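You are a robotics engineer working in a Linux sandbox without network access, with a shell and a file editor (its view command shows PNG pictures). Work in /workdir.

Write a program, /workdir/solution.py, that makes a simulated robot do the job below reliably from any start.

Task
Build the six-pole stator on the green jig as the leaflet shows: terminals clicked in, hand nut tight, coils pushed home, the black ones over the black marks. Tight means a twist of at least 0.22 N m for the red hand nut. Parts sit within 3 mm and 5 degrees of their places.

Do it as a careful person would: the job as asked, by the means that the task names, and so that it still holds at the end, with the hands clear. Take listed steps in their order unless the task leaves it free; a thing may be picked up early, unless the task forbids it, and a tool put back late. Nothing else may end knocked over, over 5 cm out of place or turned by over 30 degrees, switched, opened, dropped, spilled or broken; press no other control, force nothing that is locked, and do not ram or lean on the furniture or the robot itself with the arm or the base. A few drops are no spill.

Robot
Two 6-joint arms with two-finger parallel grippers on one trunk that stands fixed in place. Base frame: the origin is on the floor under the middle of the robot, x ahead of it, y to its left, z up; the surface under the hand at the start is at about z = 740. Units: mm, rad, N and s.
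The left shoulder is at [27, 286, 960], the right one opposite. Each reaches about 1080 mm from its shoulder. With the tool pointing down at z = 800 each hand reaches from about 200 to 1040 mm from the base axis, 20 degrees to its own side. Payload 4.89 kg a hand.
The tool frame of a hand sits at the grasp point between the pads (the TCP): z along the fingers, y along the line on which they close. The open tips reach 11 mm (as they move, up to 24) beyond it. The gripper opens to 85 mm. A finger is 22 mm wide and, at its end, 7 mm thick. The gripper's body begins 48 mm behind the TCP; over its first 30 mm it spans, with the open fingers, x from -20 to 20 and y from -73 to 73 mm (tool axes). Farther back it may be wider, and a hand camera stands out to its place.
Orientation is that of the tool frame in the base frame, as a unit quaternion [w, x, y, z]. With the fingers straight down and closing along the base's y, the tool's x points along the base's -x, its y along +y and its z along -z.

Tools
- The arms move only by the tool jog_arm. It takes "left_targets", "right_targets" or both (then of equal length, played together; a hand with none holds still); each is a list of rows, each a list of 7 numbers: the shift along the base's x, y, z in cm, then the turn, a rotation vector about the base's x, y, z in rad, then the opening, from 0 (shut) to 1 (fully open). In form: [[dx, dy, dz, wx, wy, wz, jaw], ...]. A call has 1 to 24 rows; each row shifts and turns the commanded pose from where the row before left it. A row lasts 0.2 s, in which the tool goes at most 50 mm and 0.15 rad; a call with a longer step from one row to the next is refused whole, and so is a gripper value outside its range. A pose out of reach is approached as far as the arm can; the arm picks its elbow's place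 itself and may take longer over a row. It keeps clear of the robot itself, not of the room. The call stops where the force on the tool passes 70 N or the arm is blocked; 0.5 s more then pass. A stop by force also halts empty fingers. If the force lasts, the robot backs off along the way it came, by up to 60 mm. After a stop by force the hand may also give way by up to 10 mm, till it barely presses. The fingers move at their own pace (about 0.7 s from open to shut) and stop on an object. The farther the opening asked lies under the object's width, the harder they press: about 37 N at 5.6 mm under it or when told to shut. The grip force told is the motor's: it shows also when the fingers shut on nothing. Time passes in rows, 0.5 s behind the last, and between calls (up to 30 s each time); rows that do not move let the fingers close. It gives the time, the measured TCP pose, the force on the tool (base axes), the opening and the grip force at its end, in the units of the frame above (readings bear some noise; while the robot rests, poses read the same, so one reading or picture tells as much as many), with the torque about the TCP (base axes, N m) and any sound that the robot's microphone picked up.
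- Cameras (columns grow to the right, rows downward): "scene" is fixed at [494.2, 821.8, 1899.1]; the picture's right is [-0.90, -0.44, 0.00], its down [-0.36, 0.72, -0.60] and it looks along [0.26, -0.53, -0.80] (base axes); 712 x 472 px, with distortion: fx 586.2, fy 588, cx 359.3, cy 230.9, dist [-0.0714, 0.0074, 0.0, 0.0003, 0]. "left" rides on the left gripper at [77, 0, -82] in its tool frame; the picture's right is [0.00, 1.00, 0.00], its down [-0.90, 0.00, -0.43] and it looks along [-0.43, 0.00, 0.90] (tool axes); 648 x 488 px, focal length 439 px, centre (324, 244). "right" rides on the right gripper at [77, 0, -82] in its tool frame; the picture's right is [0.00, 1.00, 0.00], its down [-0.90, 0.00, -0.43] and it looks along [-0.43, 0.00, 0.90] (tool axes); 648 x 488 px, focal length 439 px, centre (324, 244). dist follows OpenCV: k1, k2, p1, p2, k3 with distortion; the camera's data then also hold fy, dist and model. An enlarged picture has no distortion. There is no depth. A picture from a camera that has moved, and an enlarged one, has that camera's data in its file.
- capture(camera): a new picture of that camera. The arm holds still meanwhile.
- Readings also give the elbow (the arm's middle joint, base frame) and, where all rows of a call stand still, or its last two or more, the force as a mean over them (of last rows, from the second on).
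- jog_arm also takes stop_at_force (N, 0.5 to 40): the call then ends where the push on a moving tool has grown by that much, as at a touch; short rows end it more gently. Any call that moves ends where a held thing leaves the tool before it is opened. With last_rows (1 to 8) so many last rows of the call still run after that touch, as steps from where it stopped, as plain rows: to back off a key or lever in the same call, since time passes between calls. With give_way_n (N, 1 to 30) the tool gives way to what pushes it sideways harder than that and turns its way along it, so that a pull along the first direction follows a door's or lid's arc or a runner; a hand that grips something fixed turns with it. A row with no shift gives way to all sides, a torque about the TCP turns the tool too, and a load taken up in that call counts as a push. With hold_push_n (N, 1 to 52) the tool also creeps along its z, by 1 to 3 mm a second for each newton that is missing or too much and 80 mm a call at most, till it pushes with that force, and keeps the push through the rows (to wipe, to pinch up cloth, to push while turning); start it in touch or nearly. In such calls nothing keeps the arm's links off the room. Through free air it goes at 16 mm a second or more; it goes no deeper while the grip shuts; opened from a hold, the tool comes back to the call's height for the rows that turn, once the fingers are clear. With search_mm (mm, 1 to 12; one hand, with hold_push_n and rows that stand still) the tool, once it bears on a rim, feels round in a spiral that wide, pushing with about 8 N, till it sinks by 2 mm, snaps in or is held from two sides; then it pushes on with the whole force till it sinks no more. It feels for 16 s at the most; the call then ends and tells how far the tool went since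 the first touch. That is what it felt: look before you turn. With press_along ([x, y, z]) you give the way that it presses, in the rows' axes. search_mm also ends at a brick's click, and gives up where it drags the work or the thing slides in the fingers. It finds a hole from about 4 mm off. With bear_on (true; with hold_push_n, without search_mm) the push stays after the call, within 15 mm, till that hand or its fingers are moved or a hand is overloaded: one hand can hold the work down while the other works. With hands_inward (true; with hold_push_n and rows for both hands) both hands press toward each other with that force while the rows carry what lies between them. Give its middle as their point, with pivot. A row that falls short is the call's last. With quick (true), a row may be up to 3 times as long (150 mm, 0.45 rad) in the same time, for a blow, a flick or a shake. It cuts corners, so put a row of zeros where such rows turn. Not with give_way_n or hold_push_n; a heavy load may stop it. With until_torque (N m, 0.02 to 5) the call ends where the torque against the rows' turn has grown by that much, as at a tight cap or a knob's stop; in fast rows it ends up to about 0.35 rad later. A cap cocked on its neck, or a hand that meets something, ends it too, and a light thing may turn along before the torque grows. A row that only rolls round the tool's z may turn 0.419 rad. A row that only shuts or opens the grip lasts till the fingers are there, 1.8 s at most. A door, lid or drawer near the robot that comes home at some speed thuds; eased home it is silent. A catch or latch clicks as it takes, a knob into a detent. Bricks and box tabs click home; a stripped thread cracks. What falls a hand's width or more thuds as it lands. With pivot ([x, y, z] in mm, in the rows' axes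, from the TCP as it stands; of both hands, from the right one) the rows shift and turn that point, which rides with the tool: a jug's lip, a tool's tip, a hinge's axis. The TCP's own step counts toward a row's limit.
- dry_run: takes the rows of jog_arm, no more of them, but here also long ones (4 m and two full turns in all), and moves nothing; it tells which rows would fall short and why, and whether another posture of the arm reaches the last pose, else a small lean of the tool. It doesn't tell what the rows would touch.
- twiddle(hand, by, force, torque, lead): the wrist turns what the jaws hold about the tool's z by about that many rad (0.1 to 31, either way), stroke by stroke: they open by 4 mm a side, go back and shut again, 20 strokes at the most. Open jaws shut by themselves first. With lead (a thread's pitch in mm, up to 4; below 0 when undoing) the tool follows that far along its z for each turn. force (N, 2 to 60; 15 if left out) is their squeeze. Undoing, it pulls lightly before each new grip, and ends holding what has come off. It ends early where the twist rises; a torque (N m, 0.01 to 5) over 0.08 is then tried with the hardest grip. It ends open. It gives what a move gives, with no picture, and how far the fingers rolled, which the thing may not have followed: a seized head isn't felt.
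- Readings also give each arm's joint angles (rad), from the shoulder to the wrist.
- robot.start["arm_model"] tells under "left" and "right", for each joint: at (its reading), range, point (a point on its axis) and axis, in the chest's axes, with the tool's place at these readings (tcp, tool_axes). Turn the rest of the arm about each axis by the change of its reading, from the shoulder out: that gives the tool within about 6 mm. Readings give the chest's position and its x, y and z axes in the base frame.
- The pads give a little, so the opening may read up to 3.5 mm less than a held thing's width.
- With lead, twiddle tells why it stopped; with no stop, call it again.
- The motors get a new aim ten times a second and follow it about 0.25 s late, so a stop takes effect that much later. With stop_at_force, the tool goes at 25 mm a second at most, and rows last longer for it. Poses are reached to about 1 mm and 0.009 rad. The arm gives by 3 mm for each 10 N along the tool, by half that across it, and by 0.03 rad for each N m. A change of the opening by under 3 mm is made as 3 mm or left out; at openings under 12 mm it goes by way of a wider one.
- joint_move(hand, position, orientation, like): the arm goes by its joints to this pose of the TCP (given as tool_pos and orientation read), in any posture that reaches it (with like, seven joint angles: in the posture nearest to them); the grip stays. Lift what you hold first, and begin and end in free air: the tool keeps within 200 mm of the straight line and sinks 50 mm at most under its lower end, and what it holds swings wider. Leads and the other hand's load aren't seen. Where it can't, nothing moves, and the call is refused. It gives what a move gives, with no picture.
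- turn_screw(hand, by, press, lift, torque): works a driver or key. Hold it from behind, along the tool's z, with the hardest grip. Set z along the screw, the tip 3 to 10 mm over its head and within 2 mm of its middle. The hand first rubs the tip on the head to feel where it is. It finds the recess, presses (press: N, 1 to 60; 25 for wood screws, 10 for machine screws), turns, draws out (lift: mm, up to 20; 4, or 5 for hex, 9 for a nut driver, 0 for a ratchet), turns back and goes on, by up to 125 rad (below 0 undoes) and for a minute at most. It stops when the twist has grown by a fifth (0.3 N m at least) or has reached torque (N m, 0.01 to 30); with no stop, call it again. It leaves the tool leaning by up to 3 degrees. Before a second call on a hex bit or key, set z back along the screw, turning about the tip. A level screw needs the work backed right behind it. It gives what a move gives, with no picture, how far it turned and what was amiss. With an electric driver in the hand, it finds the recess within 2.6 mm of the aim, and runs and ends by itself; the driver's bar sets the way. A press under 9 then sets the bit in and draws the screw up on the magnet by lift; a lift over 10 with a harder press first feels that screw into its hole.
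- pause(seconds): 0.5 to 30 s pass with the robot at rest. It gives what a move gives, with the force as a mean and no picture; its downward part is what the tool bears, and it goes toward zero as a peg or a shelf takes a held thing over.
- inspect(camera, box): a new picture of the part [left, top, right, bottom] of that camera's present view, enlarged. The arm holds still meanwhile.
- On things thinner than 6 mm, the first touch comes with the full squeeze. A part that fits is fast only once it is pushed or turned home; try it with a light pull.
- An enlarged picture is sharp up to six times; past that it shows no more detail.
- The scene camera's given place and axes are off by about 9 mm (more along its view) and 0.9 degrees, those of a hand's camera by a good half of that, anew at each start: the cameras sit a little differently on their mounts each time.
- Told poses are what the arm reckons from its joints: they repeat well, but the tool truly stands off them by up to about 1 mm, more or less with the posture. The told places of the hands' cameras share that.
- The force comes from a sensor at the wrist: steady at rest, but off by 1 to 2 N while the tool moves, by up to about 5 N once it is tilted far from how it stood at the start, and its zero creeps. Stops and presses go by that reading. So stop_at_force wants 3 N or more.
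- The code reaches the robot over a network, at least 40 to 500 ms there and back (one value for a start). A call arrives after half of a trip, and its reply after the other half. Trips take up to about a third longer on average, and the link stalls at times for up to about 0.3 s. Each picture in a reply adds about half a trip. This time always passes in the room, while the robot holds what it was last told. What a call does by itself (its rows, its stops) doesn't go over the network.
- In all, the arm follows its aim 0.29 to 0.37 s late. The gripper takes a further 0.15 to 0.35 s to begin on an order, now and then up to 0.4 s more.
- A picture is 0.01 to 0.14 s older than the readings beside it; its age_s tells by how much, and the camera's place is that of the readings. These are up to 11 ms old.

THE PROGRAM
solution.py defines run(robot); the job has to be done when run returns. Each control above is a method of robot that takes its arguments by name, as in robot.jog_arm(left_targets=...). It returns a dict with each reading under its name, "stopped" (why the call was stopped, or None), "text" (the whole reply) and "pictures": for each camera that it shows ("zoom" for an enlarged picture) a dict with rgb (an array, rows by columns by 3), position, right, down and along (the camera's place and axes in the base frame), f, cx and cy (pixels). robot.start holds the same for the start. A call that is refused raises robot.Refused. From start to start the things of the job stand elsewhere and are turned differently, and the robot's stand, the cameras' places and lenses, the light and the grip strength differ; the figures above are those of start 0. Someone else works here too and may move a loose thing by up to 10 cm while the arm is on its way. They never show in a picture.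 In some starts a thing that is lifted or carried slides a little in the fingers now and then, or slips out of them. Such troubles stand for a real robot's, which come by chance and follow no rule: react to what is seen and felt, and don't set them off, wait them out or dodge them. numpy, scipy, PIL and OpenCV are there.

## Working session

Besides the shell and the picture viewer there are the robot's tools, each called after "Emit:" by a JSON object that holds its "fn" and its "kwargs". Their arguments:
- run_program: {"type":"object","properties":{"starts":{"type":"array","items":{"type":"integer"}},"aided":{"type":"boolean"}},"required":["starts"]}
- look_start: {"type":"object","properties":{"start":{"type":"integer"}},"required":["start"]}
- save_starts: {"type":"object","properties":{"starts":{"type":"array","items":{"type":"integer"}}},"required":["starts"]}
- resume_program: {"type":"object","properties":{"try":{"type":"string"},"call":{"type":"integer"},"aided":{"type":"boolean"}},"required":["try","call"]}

Start 0 reads:
time_s: 0.0
left_tool_pos: [535.1, 166.4, 1092.6]
left_orientation: [0.0, 0.0, 1.0, 0.0]
left_contact_force: [0.0, 0.0, 0.0]
left_wrist_torque: [0.0, 0.0, 0.0]
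left_opening: 85.2
left_gripper_force: 0.0
left_joint angles: [0.237, 0.077, 0.0, 1.62, 1.696, 1.571, 0.237]
left_elbow: [90.0, 406.0, 1384.0]
right_tool_pos: [609.4, -329.9, 1025.2]
right_orientation: [0.0, 0.0, 1.0, 0.0]
right_contact_force: [0.0, 0.0, 0.0]
right_wrist_torque: [0.0, 0.0, 0.0]
right_opening: 85.2
right_gripper_force: 0.0
right_joint angles: [-0.08, 0.154, 0.0, 1.71, 1.864, 1.571, -0.08]
right_elbow: [124.9, -417.9, 1380.0]
chest position: [0.2, 0.0, 960.1]
chest axes: [[1.0, -0.0002, 0.0], [0.0002, 1.0, 0.0], [0.0, 0.0, 1.0]]
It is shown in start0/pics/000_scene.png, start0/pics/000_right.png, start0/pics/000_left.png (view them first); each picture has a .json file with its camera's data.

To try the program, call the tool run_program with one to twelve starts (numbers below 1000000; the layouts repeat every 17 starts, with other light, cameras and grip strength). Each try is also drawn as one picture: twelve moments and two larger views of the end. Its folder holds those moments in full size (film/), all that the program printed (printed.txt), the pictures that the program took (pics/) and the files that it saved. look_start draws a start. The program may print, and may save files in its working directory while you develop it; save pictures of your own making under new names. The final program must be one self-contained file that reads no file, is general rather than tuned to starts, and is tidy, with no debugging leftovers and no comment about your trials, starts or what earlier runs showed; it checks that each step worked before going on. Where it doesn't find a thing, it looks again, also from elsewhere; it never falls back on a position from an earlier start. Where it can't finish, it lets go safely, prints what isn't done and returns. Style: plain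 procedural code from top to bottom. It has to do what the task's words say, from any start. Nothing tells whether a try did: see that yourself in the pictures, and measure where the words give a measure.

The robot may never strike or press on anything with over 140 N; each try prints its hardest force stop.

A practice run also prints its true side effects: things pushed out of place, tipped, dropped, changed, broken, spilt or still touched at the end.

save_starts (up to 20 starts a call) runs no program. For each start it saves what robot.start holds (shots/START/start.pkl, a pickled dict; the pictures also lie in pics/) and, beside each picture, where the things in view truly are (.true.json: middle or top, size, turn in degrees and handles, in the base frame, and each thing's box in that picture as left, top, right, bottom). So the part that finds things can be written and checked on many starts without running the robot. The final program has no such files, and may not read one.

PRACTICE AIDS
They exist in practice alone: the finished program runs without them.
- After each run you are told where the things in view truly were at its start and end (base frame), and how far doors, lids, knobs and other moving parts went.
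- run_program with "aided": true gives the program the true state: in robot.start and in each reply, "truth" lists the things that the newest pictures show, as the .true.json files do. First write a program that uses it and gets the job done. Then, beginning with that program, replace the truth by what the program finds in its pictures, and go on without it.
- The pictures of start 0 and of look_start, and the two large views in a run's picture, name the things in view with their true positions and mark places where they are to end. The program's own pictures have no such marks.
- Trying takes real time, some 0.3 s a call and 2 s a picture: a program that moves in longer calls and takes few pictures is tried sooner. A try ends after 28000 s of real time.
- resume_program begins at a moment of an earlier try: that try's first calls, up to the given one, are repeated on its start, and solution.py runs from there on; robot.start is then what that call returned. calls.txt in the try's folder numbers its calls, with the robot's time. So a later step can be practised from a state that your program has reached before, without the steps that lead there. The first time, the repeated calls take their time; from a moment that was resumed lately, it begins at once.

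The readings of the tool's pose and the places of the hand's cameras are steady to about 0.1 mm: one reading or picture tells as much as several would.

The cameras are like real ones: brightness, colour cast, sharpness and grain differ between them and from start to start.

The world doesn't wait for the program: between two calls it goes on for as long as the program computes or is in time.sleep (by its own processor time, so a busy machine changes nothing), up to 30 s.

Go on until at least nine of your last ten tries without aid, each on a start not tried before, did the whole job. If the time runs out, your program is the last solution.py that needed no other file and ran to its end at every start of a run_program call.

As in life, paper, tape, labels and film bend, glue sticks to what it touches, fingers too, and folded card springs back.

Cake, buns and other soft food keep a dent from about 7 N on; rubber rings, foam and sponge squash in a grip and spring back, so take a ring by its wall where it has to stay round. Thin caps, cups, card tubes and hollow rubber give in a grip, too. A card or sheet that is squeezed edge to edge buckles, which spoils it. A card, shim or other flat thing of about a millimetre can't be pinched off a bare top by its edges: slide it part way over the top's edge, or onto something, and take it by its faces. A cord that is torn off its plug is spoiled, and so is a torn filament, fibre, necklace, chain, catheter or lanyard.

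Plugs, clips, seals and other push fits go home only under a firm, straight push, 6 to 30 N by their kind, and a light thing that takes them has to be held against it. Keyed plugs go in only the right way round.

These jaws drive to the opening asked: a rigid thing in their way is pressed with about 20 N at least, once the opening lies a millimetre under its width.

```bash
cd /workdir; ls -laR . | head -50; cat start0/pics/*.json; nproc; free -g; python3 -c "import cv2, scipy, numpy; print(cv2.__version__, scipy.__version__, numpy.__version__)"
```

```text
.:
total 16
drwxr-xr-x  4 agent agent 4096 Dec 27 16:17 .
drwxr-xr-x 22 root  root  4096 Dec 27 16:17 ..
drwxr-xr-x  2 agent agent 4096 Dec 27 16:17 pics
drwxr-xr-x  3 agent agent 4096 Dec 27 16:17 start0

./pics:
total 8
drwxr-xr-x 2 agent agent 4096 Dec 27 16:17 .
drwxr-xr-x 4 agent agent 4096 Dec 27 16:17 ..

./start0:
total 12
drwxr-xr-x 3 agent agent 4096 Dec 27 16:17 .
drwxr-xr-x 4 agent agent 4096 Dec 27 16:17 ..
drwxr-xr-x 2 agent agent 4096 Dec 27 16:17 pics

./start0/pics:
total 1160
drwxr-xr-x 2 agent agent   4096 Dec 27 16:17 .
drwxr-xr-x 3 agent agent   4096 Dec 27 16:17 ..
-rw-r--r-- 1 agent agent    193 Jan  1  1970 000_left.json
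-rw-r--r-- 1 agent agent 368517 Jan  1  1970 000_left.png
-rw-r--r-- 1 agent agent    195 Jan  1  1970 000_right.json
-rw-r--r-- 1 agent agent 397831 Jan  1  1970 000_right.png
-rw-r--r-- 1 agent agent    272 Jan  1  1970 000_scene.json
-rw-r--r-- 1 agent agent 396451 Jan  1  1970 000_scene.png
{"position": [459.0, 167.7, 1174.6], "right": [-0.0002, 1.0, 0.0003], "down": [0.9023, 0.0001, 0.4309], "along": [0.4309, 0.0003, -0.9023], "f": 438.7, "cx": 324.0, "cy": 244.0, "age_s": 0.047}{"position": [533.7, -330.1, 1106.6], "right": [-0.0001, 1.0, 0.0005], "down": [0.9022, -0.0001, 0.4314], "along": [0.4314, 0.0005, -0.9022], "f": 438.7, "cx": 324.0, "cy": 244.0, "age_s": 0.044}{"position": [494.2, 821.8, 1899.1], "right": [-0.8958, -0.4445, 0.0], "down": [-0.3571, 0.7197, -0.5955], "along": [0.2647, -0.5334, -0.8034], "f": 586.2, "cx": 359.3, "cy": 230.9, "fy": 588.0, "dist": [-0.0714, 0.0074, 0.0, 0.0003, 0], "model": "radial", "age_s": 0.042}2
               total        used        free      shared  buff/cache   available
Mem:               3           0           3           0           0           3
Swap:              0           0           0
4.12.0 1.16.1 2.3.5
```

View /workdir/start0/pics/000_scene.png

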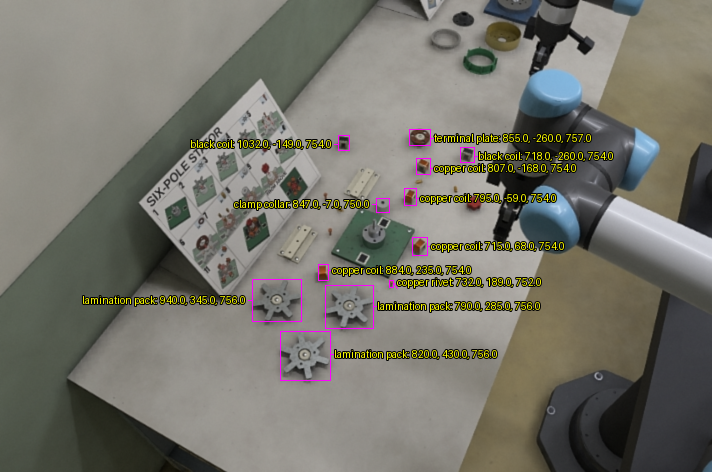

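View /workdir/start0/pics/000_right.png

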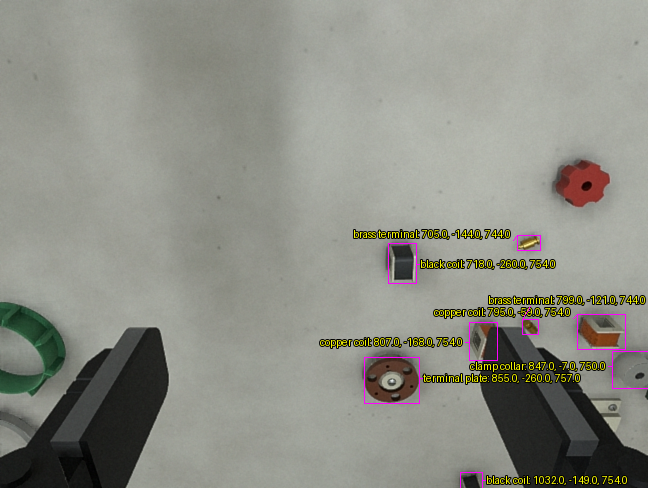

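View /workdir/start0/pics/000_left.png

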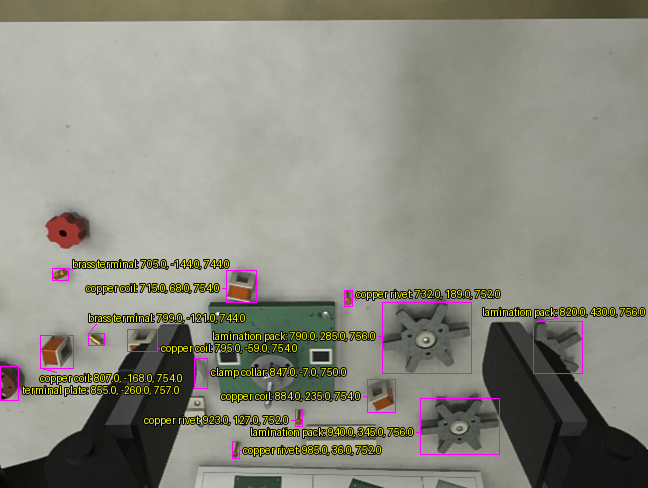

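Emit:
{"fn": "save_starts", "kwargs": {"starts": [0,1,2,3,4,5,6,7,8,9,10,11,12,13,14,15,16]}}

```text
shots/0: start.pkl, pics/000_scene.true.json, pics/000_right.true.json, pics/000_left.true.json
shots/1: start.pkl, pics/000_scene.true.json, pics/000_right.true.json, pics/000_left.true.json
shots/2: start.pkl, pics/000_scene.true.json, pics/000_right.true.json, pics/000_left.true.json
shots/3: start.pkl, pics/000_scene.true.json, pics/000_right.true.json, pics/000_left.true.json
shots/4: start.pkl, pics/000_scene.true.json, pics/000_right.true.json, pics/000_left.true.json
shots/5: start.pkl, pics/000_scene.true.json, pics/000_right.true.json, pics/000_left.true.json
shots/6: start.pkl, pics/000_scene.true.json, pics/000_right.true.json, pics/000_left.true.json
shots/7: start.pkl, pics/000_scene.true.json, pics/000_right.true.json, pics/000_left.true.json
shots/8: start.pkl, pics/000_scene.true.json, pics/000_right.true.json, pics/000_left.true.json
shots/9: start.pkl, pics/000_scene.true.json, pics/000_right.true.json, pics/000_left.true.json
shots/10: start.pkl, pics/000_scene.true.json, pics/000_right.true.json, pics/000_left.true.json
shots/11: start.pkl, pics/000_scene.true.json, pics/000_right.true.json, pics/000_left.true.json
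shots/12: start.pkl, pics/000_scene.true.json, pics/000_right.true.json, pics/000_left.true.json
shots/13: start.pkl, pics/000_scene.true.json, pics/000_right.true.json, pics/000_left.true.json
shots/14: start.pkl, pics/000_scene.true.json, pics/000_right.true.json, pics/000_left.true.json
shots/15: start.pkl, pics/000_scene.true.json, pics/000_right.true.json, pics/000_left.true.json
shots/16: start.pkl, pics/000_scene.true.json, pics/000_right.true.json, pics/000_left.true.json
```

```bash
cd /workdir; ls -R shots | head -40; cat shots/0/pics/*scene*.true.json
```

```text
shots:
0
1
10
11
12
13
14
15
16
2
3
4
5
6
7
8
9

shots/0:
pics
start.pkl

shots/0/pics:
000_left.json
000_left.png
000_left.true.json
000_right.json
000_right.png
000_right.true.json
000_scene.json
000_scene.png
000_scene.true.json

shots/1:
pics
start.pkl

shots/1/pics:
000_left.json
{"time_s": 0.0, "things": [{"name": "lamination pack", "centre": [790.0, 285.0, 756.0], "size": [106.0, 96.0, 5.0], "yaw": -78.0, "tilt": 0, "foot_top_z": [754.0, 759.0], "box": [325, 285, 373, 328]}, {"name": "lamination pack", "centre": [820.0, 430.0, 756.0], "size": [106.0, 96.0, 5.0], "yaw": -110.0, "tilt": 0, "foot_top_z": [754.0, 759.0], "box": [280, 331, 330, 380]}, {"name": "lamination pack", "centre": [940.0, 345.0, 756.0], "size": [106.0, 96.0, 5.0], "yaw": -82.0, "tilt": 0, "foot_top_z": [754.0, 759.0], "box": [252, 279, 301, 321]}, {"name": "copper rivet", "centre": [923.0, 127.0, 752.0], "size": [9.0, 9.0, 24.0], "yaw": 12.0, "tilt": 0, "foot_top_z": [740.0, 764.0]}, {"name": "copper rivet", "centre": [985.0, 36.0, 752.0], "size": [9.0, 9.0, 24.0], "yaw": 134.0, "tilt": 0, "foot_top_z": [740.0, 764.0]}, {"name": "copper rivet", "centre": [732.0, 189.0, 752.0], "size": [9.0, 9.0, 24.0], "yaw": 177.0, "tilt":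 0, "foot_top_z": [740.0, 764.0], "box": [389, 280, 393, 287]}, {"name": "copper coil", "centre": [795.0, -59.0, 754.0], "size": [20.0, 27.0, 29.0], "yaw": -180.0, "tilt": 0, "foot_top_z": [740.0, 769.0], "box": [404, 188, 416, 205]}, {"name": "copper coil", "centre": [715.0, 68.0, 754.0], "size": [20.0, 27.0, 29.0], "yaw": 167.0, "tilt": 0, "foot_top_z": [740.0, 769.0], "box": [412, 237, 427, 255]}, {"name": "black coil", "centre": [718.0, -260.0, 754.0], "size": [20.0, 27.0, 29.0], "yaw": -88.0, "tilt": 0, "foot_top_z": [740.0, 769.0], "box": [460, 147, 474, 162]}, {"name": "copper coil", "centre": [884.0, 235.0, 754.0], "size": [20.0, 27.0, 29.0], "yaw": -149.0, "tilt": 0, "foot_top_z": [740.0, 769.0], "box": [318, 264, 328, 280]}, {"name": "copper coil", "centre": [807.0, -168.0, 754.0], "size": [20.0, 27.0, 29.0], "yaw": 84.0, "tilt": 0, "foot_top_z": [740.0, 769.0], "box": [416, 158, 430, 174]}, {"name": "black coil", "centre": [1032.0, -149.0, 754.0], "size": [20.0, 27.0, 29.0], "yaw": 109.0, "tilt": 0, "foot_top_z": [740.0, 769.0], "box": [338, 135, 349, 150]}, {"name": "terminal plate", "centre": [855.0, -260.0, 757.0], "size": [55.0, 55.0, 6.0], "yaw": -75.0, "tilt": 0, "foot_top_z": [754.0, 760.0], "box": [409, 129, 430, 145]}, {"name": "clamp collar", "centre": [847.0, -7.0, 750.0], "size": [32.0, 32.0, 20.0], "yaw": 55.0, "tilt": 0, "foot_top_z": [740.0, 760.0], "box": [376, 198, 389, 212]}, {"name": "brass terminal", "centre": [705.0, -144.0, 744.0], "size": [9.0, 9.0, 19.0], "yaw": -64.0, "tilt": 90, "foot_top_z": [740.0, 749.0]}, {"name": "brass terminal", "centre": [799.0, -121.0, 744.0], "size": [9.0, 9.0, 19.0], "yaw": 44.0, "tilt": 90, "foot_top_z": [740.0, 749.0]}]}
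```

```bash
cd /workdir; python3 -c "
import pickle
d=pickle.load(open('shots/0/start.pkl','rb'))
for k,v in d.items():
    if k=='pictures':
        for c,p in v.items(): print(c,{a:(b.shape if hasattr(b,'shape') and b.ndim>1 else b) for a,b in p.items()})
    else: print(k,repr(v))
"
python3 - <<'E'
import json,glob
for s in range(17):
    th={}
    for c in ['scene','left','right']:
        for t in json.load(open(f'/workdir/shots/{s}/pics/000_{c}.true.json'))['things']:
            th[(t['name'],tuple(t['centre']))]=t
    print('---',s)
    for k in sorted(th): t=th[k]; print('  ',t['name'],t['centre'],t['size'],t['yaw'],t['tilt'])
E
```

```text
stopped None
text 'time_s: 0.0\nleft_tool_pos: [535.1, 166.4, 1092.6]\nleft_orientation: [0.0, 0.0, 1.0, 0.0]\nleft_contact_force: [0.0, 0.0, 0.0]\nleft_wrist_torque: [0.0, 0.0, 0.0]\nleft_opening: 85.2\nleft_gripper_force: 0.0\nleft_joint angles: [0.237, 0.077, 0.0, 1.62, 1.696, 1.571, 0.237]\nleft_elbow: [90.0, 406.0, 1384.0]\nright_tool_pos: [609.4, -329.9, 1025.2]\nright_orientation: [0.0, 0.0, 1.0, 0.0]\nright_contact_force: [0.0, 0.0, 0.0]\nright_wrist_torque: [0.0, 0.0, 0.0]\nright_opening: 85.2\nright_gripper_force: 0.0\nright_joint angles: [-0.08, 0.154, 0.0, 1.71, 1.864, 1.571, -0.08]\nright_elbow: [124.9, -417.9, 1380.0]\nchest position: [0.2, 0.0, 960.1]\nchest axes: [[1.0, -0.0002, 0.0], [0.0002, 1.0, 0.0], [0.0, 0.0, 1.0]]'
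time_s 0.0
left_tool_pos [535.1, 166.4, 1092.6]
left_orientation [0.0, 0.0, 1.0, 0.0]
left_contact_force [0.0, 0.0, 0.0]
left_wrist_torque [0.0, 0.0, 0.0]
left_opening 85.2
left_gripper_force 0.0
left_joint angles [0.237, 0.077, 0.0, 1.62, 1.696, 1.571, 0.237]
left_elbow [90.0, 406.0, 1384.0]
right_tool_pos [609.4, -329.9, 1025.2]
right_orientation [0.0, 0.0, 1.0, 0.0]
right_contact_force [0.0, 0.0, 0.0]
right_wrist_torque [0.0, 0.0, 0.0]
right_opening 85.2
right_gripper_force 0.0
right_joint angles [-0.08, 0.154, 0.0, 1.71, 1.864, 1.571, -0.08]
right_elbow [124.9, -417.9, 1380.0]
chest position [0.2, 0.0, 960.1]
chest axes [[1.0, -0.0002, 0.0], [0.0002, 1.0, 0.0], [0.0, 0.0, 1.0]]
scene {'position': array([ 494.2,  821.8, 1899.1]), 'right': array([-0.8958, -0.4445,  0.    ]), 'down': array([-0.3571,  0.7197, -0.5955]), 'along': array([ 0.2647, -0.5334, -0.8034]), 'f': 586.2, 'cx': 359.3, 'cy': 230.9, 'fy': 588.0, 'dist': array([-0.0714,  0.0074,  0.    ,  0.0003,  0.    ]), 'model': 'radial', 'age_s': 0.042, 'rgb': (472, 712, 3)}
right {'position': array([ 533.7, -330.1, 1106.6]), 'right': array([-1.e-04,  1.e+00,  5.e-04]), 'down': array([ 9.022e-01, -1.000e-04,  4.314e-01]), 'along': array([ 4.314e-01,  5.000e-04, -9.022e-01]), 'f': 438.7, 'cx': 324.0, 'cy': 244.0, 'age_s': 0.044, 'rgb': (488, 648, 3)}
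left {'position': array([ 459. ,  167.7, 1174.6]), 'right': array([-2.e-04,  1.e+00,  3.e-04]), 'down': array([9.023e-01, 1.000e-04, 4.309e-01]), 'along': array([ 4.309e-01,  3.000e-04, -9.023e-01]), 'f': 438.7, 'cx': 324.0, 'cy': 244.0, 'age_s': 0.047, 'rgb': (488, 648, 3)}
arm_model {'left': {'at': [0.23824, 0.07662, 0.0, 1.62019, 1.69716, 1.57062, 0.23824], 'range': [[-2.96706, 2.96706], [-1.65806, 1.95477], [0.0, 0.0], [0.03491, 2.86234], [-1.15192, 4.76475], [-2.96706, 2.96706], [-3.05433, 3.05433]], 'point': [[60.0, 420.0, 0.0], [27.4, 285.9, 0.0], [27.4, 285.9, 0.0], [90.0, 405.5, 423.8], [467.9, 313.8, 374.5], [437.9, 190.3, 374.5], [535.1, 166.7, 274.5]], 'axis': [[0.0, 0.0, -1.0], [0.2359, 0.9718, 0.0], [0.0, 0.0, 0.0], [0.2359, 0.9718, 0.0], [-0.2359, -0.9718, 0.0], [0.9718, -0.2359, 0.0004], [-0.0004, 0.0003, 1.0]], 'slides': [False, False, False, False, False, False, False], 'tcp': [535.2, 166.7, 132.5], 'tool_axes': [[-1.0, 0.0, -0.0004], [0.0, 1.0, -0.0003], [0.0004, -0.0003, -1.0]]}, 'right': {'at': [-0.07994, 0.15359, 0.0, 1.70955, 1.86331, 1.5708, -0.07994], 'range': [[-2.96706, 2.96706], [-1.65806, 1.95477], [0.0, 0.0], [0.03491, 2.86234], [-1.15192, 4.76475], [-2.96706, 2.96706], [-3.05433, 3.05433]], 'point': [[60.0, -420.0, 0.0], [71.0, -282.4, 0.0], [71.0, -282.4, 0.0], [125.4, -418.2, 420.0], [499.5, -448.2, 307.0], [509.7, -321.6, 307.0], [609.4, -329.6, 207.0]], 'axis': [[0.0, 0.0, 1.0], [0.0798, 0.9968, 0.0], [0.0, 0.0, 0.0], [0.0798, 0.9968, 0.0], [-0.0798, -0.9968, 0.0], [-0.9968, 0.0798, -0.0002], [0.0002, 0.0, -1.0]], 'slides': [False, False, False, False, False, False, False], 'tcp': [609.4, -329.6, 65.0], 'tool_axes': [[-1.0, 0.0, -0.0002], [0.0, 1.0, 0.0], [0.0002, 0.0, -1.0]]}}
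--- 0
   black coil [718.0, -260.0, 754.0] [20.0, 27.0, 29.0] -88.0 0
   black coil [1032.0, -149.0, 754.0] [20.0, 27.0, 29.0] 109.0 0
   brass terminal [705.0, -144.0, 744.0] [9.0, 9.0, 19.0] -64.0 90
   brass terminal [799.0, -121.0, 744.0] [9.0, 9.0, 19.0] 44.0 90
   clamp collar [847.0, -7.0, 750.0] [32.0, 32.0, 20.0] 55.0 0
   copper coil [715.0, 68.0, 754.0] [20.0, 27.0, 29.0] 167.0 0
   copper coil [795.0, -59.0, 754.0] [20.0, 27.0, 29.0] -180.0 0
   copper coil [807.0, -168.0, 754.0] [20.0, 27.0, 29.0] 84.0 0
   copper coil [884.0, 235.0, 754.0] [20.0, 27.0, 29.0] -149.0 0
   copper rivet [732.0, 189.0, 752.0] [9.0, 9.0, 24.0] 177.0 0
   copper rivet [923.0, 127.0, 752.0] [9.0, 9.0, 24.0] 12.0 0
   copper rivet [985.0, 36.0, 752.0] [9.0, 9.0, 24.0] 134.0 0
   lamination pack [790.0, 285.0, 756.0] [106.0, 96.0, 5.0] -78.0 0
   lamination pack [820.0, 430.0, 756.0] [106.0, 96.0, 5.0] -110.0 0
   lamination pack [940.0, 345.0, 756.0] [106.0, 96.0, 5.0] -82.0 0
   terminal plate [855.0, -260.0, 757.0] [55.0, 55.0, 6.0] -75.0 0
--- 1
   black coil [515.0, -229.0, 754.0] [20.0, 27.0, 29.0] 169.0 0
   black coil [844.0, -10.0, 754.0] [20.0, 27.0, 29.0] 129.0 0
   brass terminal [543.0, 14.0, 744.0] [9.0, 9.0, 19.0] 83.0 90
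   brass terminal [617.0, -232.0, 744.0] [9.0, 9.0, 19.0] -27.0 90
   clamp collar [458.0, -46.0, 750.0] [32.0, 32.0, 20.0] -123.0 0
   copper coil [561.0, -64.0, 754.0] [20.0, 27.0, 29.0] 122.0 0
   copper coil [705.0, -218.0, 754.0] [20.0, 27.0, 29.0] 1.0 0
   copper coil [804.0, -62.0, 754.0] [20.0, 27.0, 29.0] -41.0 0
   copper coil [842.0, -338.0, 754.0] [20.0, 27.0, 29.0] 136.0 0
   copper rivet [622.0, -83.0, 752.0] [9.0, 9.0, 24.0] 18.0 0
   copper rivet [714.0, -83.0, 752.0] [9.0, 9.0, 24.0] 23.0 0
   copper rivet [766.0, 147.0, 752.0] [9.0, 9.0, 24.0] 19.0 0
   lamination pack [640.0, 185.0, 756.0] [106.0, 96.0, 5.0] -78.0 0
   lamination pack [670.0, 330.0, 756.0] [106.0, 96.0, 5.0] -110.0 0
   lamination pack [790.0, 245.0, 756.0] [106.0, 96.0, 5.0] -82.0 0
   terminal plate [705.0, -360.0, 757.0] [55.0, 55.0, 6.0] -75.0 0
--- 2
   black coil [674.0, -228.0, 754.0] [20.0, 27.0, 29.0] -161.0 0
   black coil [882.0, -229.0, 754.0] [20.0, 27.0, 29.0] -33.0 0
   brass terminal [741.0, 143.0, 744.0] [9.0, 9.0, 19.0] -60.0 90
   brass terminal [838.0, 39.0, 744.0] [9.0, 9.0, 19.0] -17.0 90
   clamp collar [692.0, -120.0, 750.0] [32.0, 32.0, 20.0] -18.0 0
   copper coil [602.0, 132.0, 754.0] [20.0, 27.0, 29.0] -28.0 0
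   copper coil [605.0, 29.0, 754.0] [20.0, 27.0, 29.0] -94.0 0
   copper coil [750.0, -207.0, 754.0] [20.0, 27.0, 29.0] 130.0 0
   copper coil [816.0, 203.0, 754.0] [20.0, 27.0, 29.0] 114.0 0
   copper rivet [511.0, -6.0, 752.0] [9.0, 9.0, 24.0] -69.0 0
   copper rivet [827.0, 2.0, 752.0] [9.0, 9.0, 24.0] 179.0 0
   copper rivet [839.0, -228.0, 752.0] [9.0, 9.0, 24.0] -44.0 0
   lamination pack [690.0, 235.0, 756.0] [106.0, 96.0, 5.0] -78.0 0
   lamination pack [720.0, 380.0, 756.0] [106.0, 96.0, 5.0] -110.0 0
   lamination pack [840.0, 295.0, 756.0] [106.0, 96.0, 5.0] -82.0 0
   terminal plate [755.0, -310.0, 757.0] [55.0, 55.0, 6.0] -75.0 0
--- 3
   black coil [593.0, -251.0, 754.0] [20.0, 27.0, 29.0] 35.0 0
   black coil [792.0, -430.0, 754.0] [20.0, 27.0, 29.0] 64.0 0
   brass terminal [470.0, -178.0, 744.0] [9.0, 9.0, 19.0] 72.0 90
   brass terminal [537.0, -322.0, 744.0] [9.0, 9.0, 19.0] -59.0 90
   clamp collar [897.0, -319.0, 750.0] [32.0, 32.0, 20.0] 134.0 0
   copper coil [454.0, -238.0, 754.0] [20.0, 27.0, 29.0] 157.0 0
   copper coil [651.0, -273.0, 754.0] [20.0, 27.0, 29.0] 6.0 0
   copper coil [741.0, -290.0, 754.0] [20.0, 27.0, 29.0] -69.0 0
   copper coil [843.0, -179.0, 754.0] [20.0, 27.0, 29.0] -4.0 0
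   copper rivet [778.0, -20.0, 752.0] [9.0, 9.0, 24.0] 142.0 0
   copper rivet [845.0, -7.0, 752.0] [9.0, 9.0, 24.0] 42.0 0
   copper rivet [858.0, 110.0, 757.0] [9.0, 9.0, 24.0] -61.0 0
   lamination pack [640.0, 185.0, 756.0] [106.0, 96.0, 5.0] -78.0 0
   lamination pack [670.0, 330.0, 756.0] [106.0, 96.0, 5.0] -110.0 0
   lamination pack [790.0, 245.0, 756.0] [106.0, 96.0, 5.0] -82.0 0
   terminal plate [705.0, -360.0, 757.0] [55.0, 55.0, 6.0] -75.0 0
--- 4
   black coil [742.0, -233.0, 754.0] [20.0, 27.0, 29.0] 49.0 0
   black coil [915.0, -313.0, 754.0] [20.0, 27.0, 29.0] 13.0 0
   brass terminal [674.0, -72.0, 744.0] [9.0, 9.0, 19.0] 160.0 90
   brass terminal [935.0, -155.0, 744.0] [9.0, 9.0, 19.0] 40.0 90
   clamp collar [635.0, -125.0, 750.0] [32.0, 32.0, 20.0] 127.0 0
   copper coil [513.0, -116.0, 754.0] [20.0, 27.0, 29.0] 58.0 0
   copper coil [567.0, 111.0, 754.0] [20.0, 27.0, 29.0] 80.0 0
   copper coil [595.0, -31.0, 754.0] [20.0, 27.0, 29.0] -125.0 0
   copper coil [874.0, -45.0, 754.0] [20.0, 27.0, 29.0] -57.0 0
   copper rivet [635.0, 107.0, 752.0] [9.0, 9.0, 24.0] -28.0 0
   copper rivet [749.0, -143.0, 752.0] [9.0, 9.0, 24.0] 78.0 0
   copper rivet [896.0, 101.0, 757.0] [9.0, 9.0, 24.0] -117.0 0
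   lamination pack [690.0, 235.0, 756.0] [106.0, 96.0, 5.0] -78.0 0
   lamination pack [720.0, 380.0, 756.0] [106.0, 96.0, 5.0] -110.0 0
   lamination pack [840.0, 295.0, 756.0] [106.0, 96.0, 5.0] -82.0 0
   terminal plate [755.0, -310.0, 757.0] [55.0, 55.0, 6.0] -75.0 0
--- 5
   black coil [665.0, -82.0, 754.0] [20.0, 27.0, 29.0] -24.0 0
   black coil [939.0, -148.0, 754.0] [20.0, 27.0, 29.0] -59.0 0
   brass terminal [705.0, -10.0, 744.0] [9.0, 9.0, 19.0] 146.0 90
   brass terminal [742.0, 43.0, 744.0] [9.0, 9.0, 19.0] -124.0 90
   clamp collar [853.0, 67.0, 750.0] [32.0, 32.0, 20.0] -12.0 0
   copper coil [590.0, 39.0, 754.0] [20.0, 27.0, 29.0] 23.0 0
   copper coil [599.0, 253.0, 754.0] [20.0, 27.0, 29.0] -123.0 0
   copper coil [856.0, -269.0, 754.0] [20.0, 27.0, 29.0] -5.0 0
   copper coil [889.0, -151.0, 754.0] [20.0, 27.0, 29.0] 53.0 0
   copper rivet [612.0, 204.0, 752.0] [9.0, 9.0, 24.0] 101.0 0
   copper rivet [747.0, -5.0, 752.0] [9.0, 9.0, 24.0] -129.0 0
   copper rivet [829.0, 126.0, 752.0] [9.0, 9.0, 24.0] 1.0 0
   lamination pack [690.0, 335.0, 756.0] [106.0, 96.0, 5.0] -78.0 0
   lamination pack [720.0, 480.0, 756.0] [106.0, 96.0, 5.0] -110.0 0
   lamination pack [840.0, 395.0, 756.0] [106.0, 96.0, 5.0] -82.0 0
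   terminal plate [753.0, -211.0, 757.0] [55.0, 55.0, 6.0] -79.0 0
--- 6
   black coil [695.0, -335.0, 754.0] [20.0, 27.0, 29.0] -147.0 0
   black coil [904.0, -71.0, 754.0] [20.0, 27.0, 29.0] 100.0 0
   brass terminal [877.0, 4.0, 744.0] [9.0, 9.0, 19.0] 64.0 90
   brass terminal [984.0, -332.0, 744.0] [9.0, 9.0, 19.0] -172.0 90
   clamp collar [788.0, -129.0, 750.0] [32.0, 32.0, 20.0] -78.0 0
   copper coil [568.0, 61.0, 754.0] [20.0, 27.0, 29.0] 139.0 0
   copper coil [877.0, -349.0, 754.0] [20.0, 27.0, 29.0] -117.0 0
   copper coil [915.0, -9.0, 754.0] [20.0, 27.0, 29.0] -173.0 0
   copper coil [977.0, -246.0, 754.0] [20.0, 27.0, 29.0] 74.0 0
   copper rivet [702.0, -211.0, 752.0] [9.0, 9.0, 24.0] 39.0 0
   copper rivet [844.0, 106.0, 752.0] [9.0, 9.0, 24.0] 48.0 0
   copper rivet [932.0, 163.0, 752.0] [9.0, 9.0, 24.0] -130.0 0
   lamination pack [740.0, 185.0, 756.0] [106.0, 96.0, 5.0] -78.0 0
   lamination pack [770.0, 330.0, 756.0] [106.0, 96.0, 5.0] -110.0 0
   lamination pack [890.0, 245.0, 756.0] [106.0, 96.0, 5.0] -82.0 0
   terminal plate [805.0, -360.0, 757.0] [55.0, 55.0, 6.0] -75.0 0
--- 7
   black coil [898.0, -78.0, 754.0] [20.0, 27.0, 29.0] -122.0 0
   black coil [972.0, 193.0, 754.0] [20.0, 27.0, 29.0] -164.0 0
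   brass terminal [818.0, 42.0, 744.0] [9.0, 9.0, 19.0] -131.0 90
   brass terminal [910.0, 333.0, 744.0] [9.0, 9.0, 19.0] -26.0 90
   clamp collar [660.0, -84.0, 750.0] [32.0, 32.0, 20.0] 117.0 0
   copper coil [694.0, 297.0, 754.0] [20.0, 27.0, 29.0] 25.0 0
   copper coil [699.0, 60.0, 754.0] [20.0, 27.0, 29.0] 89.0 0
   copper coil [861.0, 23.0, 754.0] [20.0, 27.0, 29.0] -167.0 0
   copper coil [967.0, -263.0, 754.0] [20.0, 27.0, 29.0] 29.0 0
   copper rivet [710.0, 184.0, 752.0] [9.0, 9.0, 24.0] -105.0 0
   copper rivet [871.0, 336.0, 752.0] [9.0, 9.0, 24.0] -57.0 0
   copper rivet [940.0, 45.0, 757.0] [9.0, 9.0, 24.0] 33.0 0
   lamination pack [790.0, 385.0, 756.0] [106.0, 96.0, 5.0] -78.0 0
   lamination pack [820.0, 530.0, 756.0] [106.0, 96.0, 5.0] -110.0 0
   lamination pack [940.0, 445.0, 756.0] [106.0, 96.0, 5.0] -82.0 0
   terminal plate [855.0, -160.0, 757.0] [55.0, 55.0, 6.0] -75.0 0
--- 8
   black coil [643.0, -257.0, 754.0] [20.0, 27.0, 29.0] 5.0 0
   black coil [941.0, 9.0, 754.0] [20.0, 27.0, 29.0] 10.0 0
   brass terminal [862.0, 242.0, 744.0] [9.0, 9.0, 19.0] -67.0 90
   brass terminal [963.0, -115.0, 744.0] [9.0, 9.0, 19.0] 122.0 90
   clamp collar [894.0, -200.0, 750.0] [32.0, 32.0, 20.0] 59.0 0
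   copper coil [606.0, -117.0, 754.0] [20.0, 27.0, 29.0] -54.0 0
   copper coil [846.0, -139.0, 754.0] [20.0, 27.0, 29.0] -159.0 0
   copper coil [901.0, 91.0, 754.0] [20.0, 27.0, 29.0] 143.0 0
   copper coil [950.0, -261.0, 754.0] [20.0, 27.0, 29.0] -46.0 0
   copper rivet [756.0, -120.0, 752.0] [9.0, 9.0, 24.0] 108.0 0
   copper rivet [860.0, 184.0, 752.0] [9.0, 9.0, 24.0] -53.0 0
   copper rivet [965.0, 457.0, 752.0] [9.0, 9.0, 24.0] -69.0 0
   lamination pack [740.0, 285.0, 756.0] [106.0, 96.0, 5.0] -78.0 0
   lamination pack [770.0, 430.0, 756.0] [106.0, 96.0, 5.0] -110.0 0
   lamination pack [890.0, 345.0, 756.0] [106.0, 96.0, 5.0] -82.0 0
   terminal plate [806.0, -262.0, 757.0] [55.0, 55.0, 6.0] -74.0 0
--- 9
   black coil [616.0, 18.0, 754.0] [20.0, 27.0, 29.0] 33.0 0
   black coil [799.0, -47.0, 754.0] [20.0, 27.0, 29.0] 8.0 0
   brass terminal [475.0, 125.0, 744.0] [9.0, 9.0, 19.0] -170.0 90
   brass terminal [631.0, -39.0, 744.0] [9.0, 9.0, 19.0] 83.0 90
   clamp collar [454.0, -159.0, 750.0] [32.0, 32.0, 20.0] 56.0 0
   copper coil [507.0, -88.0, 754.0] [20.0, 27.0, 29.0] 113.0 0
   copper coil [708.0, 292.0, 754.0] [20.0, 27.0, 29.0] -70.0 0
   copper coil [717.0, -326.0, 754.0] [20.0, 27.0, 29.0] -105.0 0
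   copper coil [738.0, -166.0, 754.0] [20.0, 27.0, 29.0] -93.0 0
   copper rivet [510.0, 201.0, 752.0] [9.0, 9.0, 24.0] -119.0 0
   copper rivet [608.0, -80.0, 752.0] [9.0, 9.0, 24.0] -144.0 0
   copper rivet [813.0, 14.0, 752.0] [9.0, 9.0, 24.0] -175.0 0
   lamination pack [590.0, 335.0, 756.0] [106.0, 96.0, 5.0] -78.0 0
   lamination pack [620.0, 480.0, 756.0] [106.0, 96.0, 5.0] -110.0 0
   lamination pack [740.0, 395.0, 756.0] [106.0, 96.0, 5.0] -82.0 0
   terminal plate [655.0, -210.0, 757.0] [55.0, 55.0, 6.0] -75.0 0
--- 10
   black coil [923.0, 77.0, 754.0] [20.0, 27.0, 29.0] -26.0 0
   black coil [942.0, -248.0, 754.0] [20.0, 27.0, 29.0] -14.0 0
   brass terminal [905.0, 252.0, 744.0] [9.0, 9.0, 19.0] -161.0 90
   brass terminal [987.0, 55.0, 744.0] [9.0, 9.0, 19.0] 83.0 90
   clamp collar [674.0, -92.0, 750.0] [32.0, 32.0, 20.0] -105.0 0
   copper coil [637.0, 168.0, 754.0] [20.0, 27.0, 29.0] -111.0 0
   copper coil [676.0, 51.0, 754.0] [20.0, 27.0, 29.0] 43.0 0
   copper coil [699.0, 128.0, 754.0] [20.0, 27.0, 29.0] -70.0 0
   copper coil [859.0, 10.0, 754.0] [20.0, 27.0, 29.0] -3.0 0
   copper rivet [709.0, 279.0, 752.0] [9.0, 9.0, 24.0] -64.0 0
   copper rivet [860.0, -107.0, 752.0] [9.0, 9.0, 24.0] -22.0 0
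   copper rivet [899.0, 167.0, 752.0] [9.0, 9.0, 24.0] -108.0 0
   lamination pack [790.0, 335.0, 756.0] [106.0, 96.0, 5.0] -78.0 0
   lamination pack [820.0, 480.0, 756.0] [106.0, 96.0, 5.0] -110.0 0
   lamination pack [940.0, 395.0, 756.0] [106.0, 96.0, 5.0] -82.0 0
   terminal plate [855.0, -210.0, 757.0] [55.0, 55.0, 6.0] -75.0 0
--- 11
   black coil [639.0, -104.0, 754.0] [20.0, 27.0, 29.0] 90.0 0
   black coil [654.0, 20.0, 754.0] [20.0, 27.0, 29.0] -101.0 0
   brass terminal [721.0, -36.0, 744.0] [9.0, 9.0, 19.0] 30.0 90
   brass terminal [818.0, -94.0, 744.0] [9.0, 9.0, 19.0] -173.0 90
   clamp collar [767.0, -82.0, 750.0] [32.0, 32.0, 20.0] 91.0 0
   copper coil [589.0, 200.0, 754.0] [20.0, 27.0, 29.0] -120.0 0
   copper coil [757.0, 71.0, 754.0] [20.0, 27.0, 29.0] -173.0 0
   copper coil [803.0, 350.0, 754.0] [20.0, 27.0, 29.0] -47.0 0
   copper coil [886.0, -86.0, 754.0] [20.0, 27.0, 29.0] -47.0 0
   copper rivet [604.0, 390.0, 752.0] [9.0, 9.0, 24.0] -93.0 0
   copper rivet [915.0, 122.0, 752.0] [9.0, 9.0, 24.0] -93.0 0
   copper rivet [917.0, 81.0, 752.0] [9.0, 9.0, 24.0] 152.0 0
   lamination pack [690.0, 385.0, 756.0] [106.0, 96.0, 5.0] -78.0 0
   lamination pack [720.0, 530.0, 756.0] [106.0, 96.0, 5.0] -110.0 0
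   lamination pack [840.0, 445.0, 756.0] [106.0, 96.0, 5.0] -82.0 0
   terminal plate [755.0, -160.0, 757.0] [55.0, 55.0, 6.0] -75.0 0
--- 12
   black coil [774.0, -21.0, 754.0] [20.0, 27.0, 29.0] -53.0 0
   black coil [928.0, -174.0, 754.0] [20.0, 27.0, 29.0] -94.0 0
   brass terminal [850.0, -56.0, 749.0] [9.0, 9.0, 19.0] -86.0 90
   brass terminal [900.0, 104.0, 744.0] [9.0, 9.0, 19.0] -83.0 90
   clamp collar [898.0, 38.0, 750.0] [32.0, 32.0, 20.0] 51.0 0
   copper coil [573.0, -21.0, 754.0] [20.0, 27.0, 29.0] -65.0 0
   copper coil [827.0, -168.0, 754.0] [20.0, 27.0, 29.0] 97.0 0
   copper coil [890.0, -239.0, 754.0] [20.0, 27.0, 29.0] -30.0 0
   copper coil [906.0, -315.0, 754.0] [20.0, 27.0, 29.0] 19.0 0
   copper rivet [625.0, 73.0, 752.0] [9.0, 9.0, 24.0] -40.0 0
   copper rivet [852.0, 25.0, 752.0] [9.0, 9.0, 24.0] -140.0 0
   copper rivet [870.0, 201.0, 752.0] [9.0, 9.0, 24.0] -28.0 0
   lamination pack [740.0, 285.0, 756.0] [106.0, 96.0, 5.0] -78.0 0
   lamination pack [770.0, 430.0, 756.0] [106.0, 96.0, 5.0] -110.0 0
   lamination pack [890.0, 345.0, 756.0] [106.0, 96.0, 5.0] -82.0 0
   terminal plate [805.0, -260.0, 757.0] [55.0, 55.0, 6.0] -75.0 0
--- 13
   black coil [691.0, -102.0, 754.0] [20.0, 27.0, 29.0] -133.0 0
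   black coil [823.0, -224.0, 754.0] [20.0, 27.0, 29.0] -137.0 0
   brass terminal [527.0, 68.0, 744.0] [9.0, 9.0, 19.0] -172.0 90
   brass terminal [835.0, -319.0, 744.0] [9.0, 9.0, 19.0] 178.0 90
   clamp collar [792.0, 57.0, 750.0] [32.0, 32.0, 20.0] 36.0 0
   copper coil [423.0, -217.0, 754.0] [20.0, 27.0, 29.0] 151.0 0
   copper coil [471.0, 120.0, 754.0] [20.0, 27.0, 29.0] 157.0 0
   copper coil [555.0, 28.0, 754.0] [20.0, 27.0, 29.0] 101.0 0
   copper coil [764.0, 149.0, 754.0] [20.0, 27.0, 29.0] 10.0 0
   copper rivet [471.0, 13.0, 752.0] [9.0, 9.0, 24.0] -85.0 0
   copper rivet [615.0, -137.0, 752.0] [9.0, 9.0, 24.0] 136.0 0
   copper rivet [914.0, 289.0, 752.0] [9.0, 9.0, 24.0] -110.0 0
   lamination pack [640.0, 235.0, 756.0] [106.0, 96.0, 5.0] -78.0 0
   lamination pack [670.0, 380.0, 756.0] [106.0, 96.0, 5.0] -110.0 0
   lamination pack [790.0, 295.0, 756.0] [106.0, 96.0, 5.0] -82.0 0
   terminal plate [705.0, -310.0, 757.0] [55.0, 55.0, 6.0] -75.0 0
--- 14
   black coil [595.0, -291.0, 754.0] [20.0, 27.0, 29.0] -16.0 0
   black coil [685.0, -106.0, 754.0] [20.0, 27.0, 29.0] -159.0 0
   brass terminal [604.0, -401.0, 744.0] [9.0, 9.0, 19.0] -1.0 90
   brass terminal [635.0, 133.0, 744.0] [9.0, 9.0, 19.0] 175.0 90
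   clamp collar [574.0, -348.0, 750.0] [32.0, 32.0, 20.0] 163.0 0
   copper coil [545.0, 96.0, 754.0] [20.0, 27.0, 29.0] 15.0 0
   copper coil [615.0, -86.0, 754.0] [20.0, 27.0, 29.0] 108.0 0
   copper coil [626.0, -217.0, 754.0] [20.0, 27.0, 29.0] 77.0 0
   copper coil [677.0, -227.0, 754.0] [20.0, 27.0, 29.0] -140.0 0
   copper rivet [757.0, 178.0, 752.0] [9.0, 9.0, 24.0] -60.0 0
   copper rivet [810.0, 121.0, 757.0] [9.0, 9.0, 24.0] -46.0 0
   copper rivet [849.0, -127.0, 752.0] [9.0, 9.0, 24.0] 131.0 0
   lamination pack [640.0, 235.0, 756.0] [106.0, 96.0, 5.0] -78.0 0
   lamination pack [670.0, 380.0, 756.0] [106.0, 96.0, 5.0] -110.0 0
   lamination pack [790.0, 295.0, 756.0] [106.0, 96.0, 5.0] -82.0 0
   terminal plate [705.0, -310.0, 757.0] [55.0, 55.0, 6.0] -75.0 0
--- 15
   black coil [687.0, -112.0, 754.0] [20.0, 27.0, 29.0] 137.0 0
   black coil [886.0, -177.0, 754.0] [20.0, 27.0, 29.0] 169.0 0
   brass terminal [636.0, 195.0, 744.0] [9.0, 9.0, 19.0] -89.0 90
   brass terminal [646.0, 119.0, 744.0] [9.0, 9.0, 19.0] -89.0 90
   clamp collar [899.0, 98.0, 750.0] [32.0, 32.0, 20.0] -137.0 0
   copper coil [598.0, -5.0, 754.0] [20.0, 27.0, 29.0] -87.0 0
   copper coil [653.0, 12.0, 754.0] [20.0, 27.0, 29.0] 160.0 0
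   copper coil [744.0, -59.0, 754.0] [20.0, 27.0, 29.0] -78.0 0
   copper coil [825.0, -284.0, 754.0] [20.0, 27.0, 29.0] 96.0 0
   copper rivet [670.0, 163.0, 752.0] [9.0, 9.0, 24.0] 136.0 0
   copper rivet [878.0, 182.0, 752.0] [9.0, 9.0, 24.0] -126.0 0
   copper rivet [908.0, 141.0, 752.0] [9.0, 9.0, 24.0] -95.0 0
   lamination pack [740.0, 335.0, 756.0] [106.0, 96.0, 5.0] -78.0 0
   lamination pack [770.0, 480.0, 756.0] [106.0, 96.0, 5.0] -110.0 0
   lamination pack [890.0, 395.0, 756.0] [106.0, 96.0, 5.0] -82.0 0
   terminal plate [805.0, -210.0, 757.0] [55.0, 55.0, 6.0] -75.0 0
--- 16
   black coil [550.0, -1.0, 754.0] [20.0, 27.0, 29.0] -112.0 0
   black coil [673.0, -65.0, 754.0] [20.0, 27.0, 29.0] 135.0 0
   brass terminal [802.0, -7.0, 744.0] [9.0, 9.0, 19.0] -167.0 90
   brass terminal [804.0, 88.0, 749.0] [9.0, 9.0, 19.0] -7.0 90
   clamp collar [635.0, -391.0, 750.0] [32.0, 32.0, 20.0] 173.0 0
   copper coil [482.0, -258.0, 754.0] [20.0, 27.0, 29.0] -73.0 0
   copper coil [550.0, -119.0, 754.0] [20.0, 27.0, 29.0] 147.0 0
   copper coil [614.0, -265.0, 754.0] [20.0, 27.0, 29.0] -107.0 0
   copper coil [684.0, -158.0, 754.0] [20.0, 27.0, 29.0] -177.0 0
   copper rivet [535.0, -41.0, 752.0] [9.0, 9.0, 24.0] -70.0 0
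   copper rivet [782.0, 449.0, 752.0] [9.0, 9.0, 24.0] 179.0 0
   copper rivet [895.0, 358.0, 752.0] [9.0, 9.0, 24.0] -24.0 0
   lamination pack [640.0, 235.0, 756.0] [106.0, 96.0, 5.0] -78.0 0
   lamination pack [670.0, 380.0, 756.0] [106.0, 96.0, 5.0] -110.0 0
   lamination pack [790.0, 295.0, 756.0] [106.0, 96.0, 5.0] -82.0 0
   terminal plate [705.0, -310.0, 757.0] [55.0, 55.0, 6.0] -75.0 0
```

```bash
cd /workdir; python3 - <<'E'
from PIL import Image
ims=[Image.open(f'shots/{s}/pics/000_scene.png') for s in range(17)]
for k in range(3):
    W=Image.new('RGB',(712*2,472*3))
    for i,im in enumerate(ims[k*6:k*6+6]): W.paste(im,((i%2)*712,(i//2)*472))
    W.save(f'/tmp/scenes{k}.png')
E
```

```text
(no output)
```

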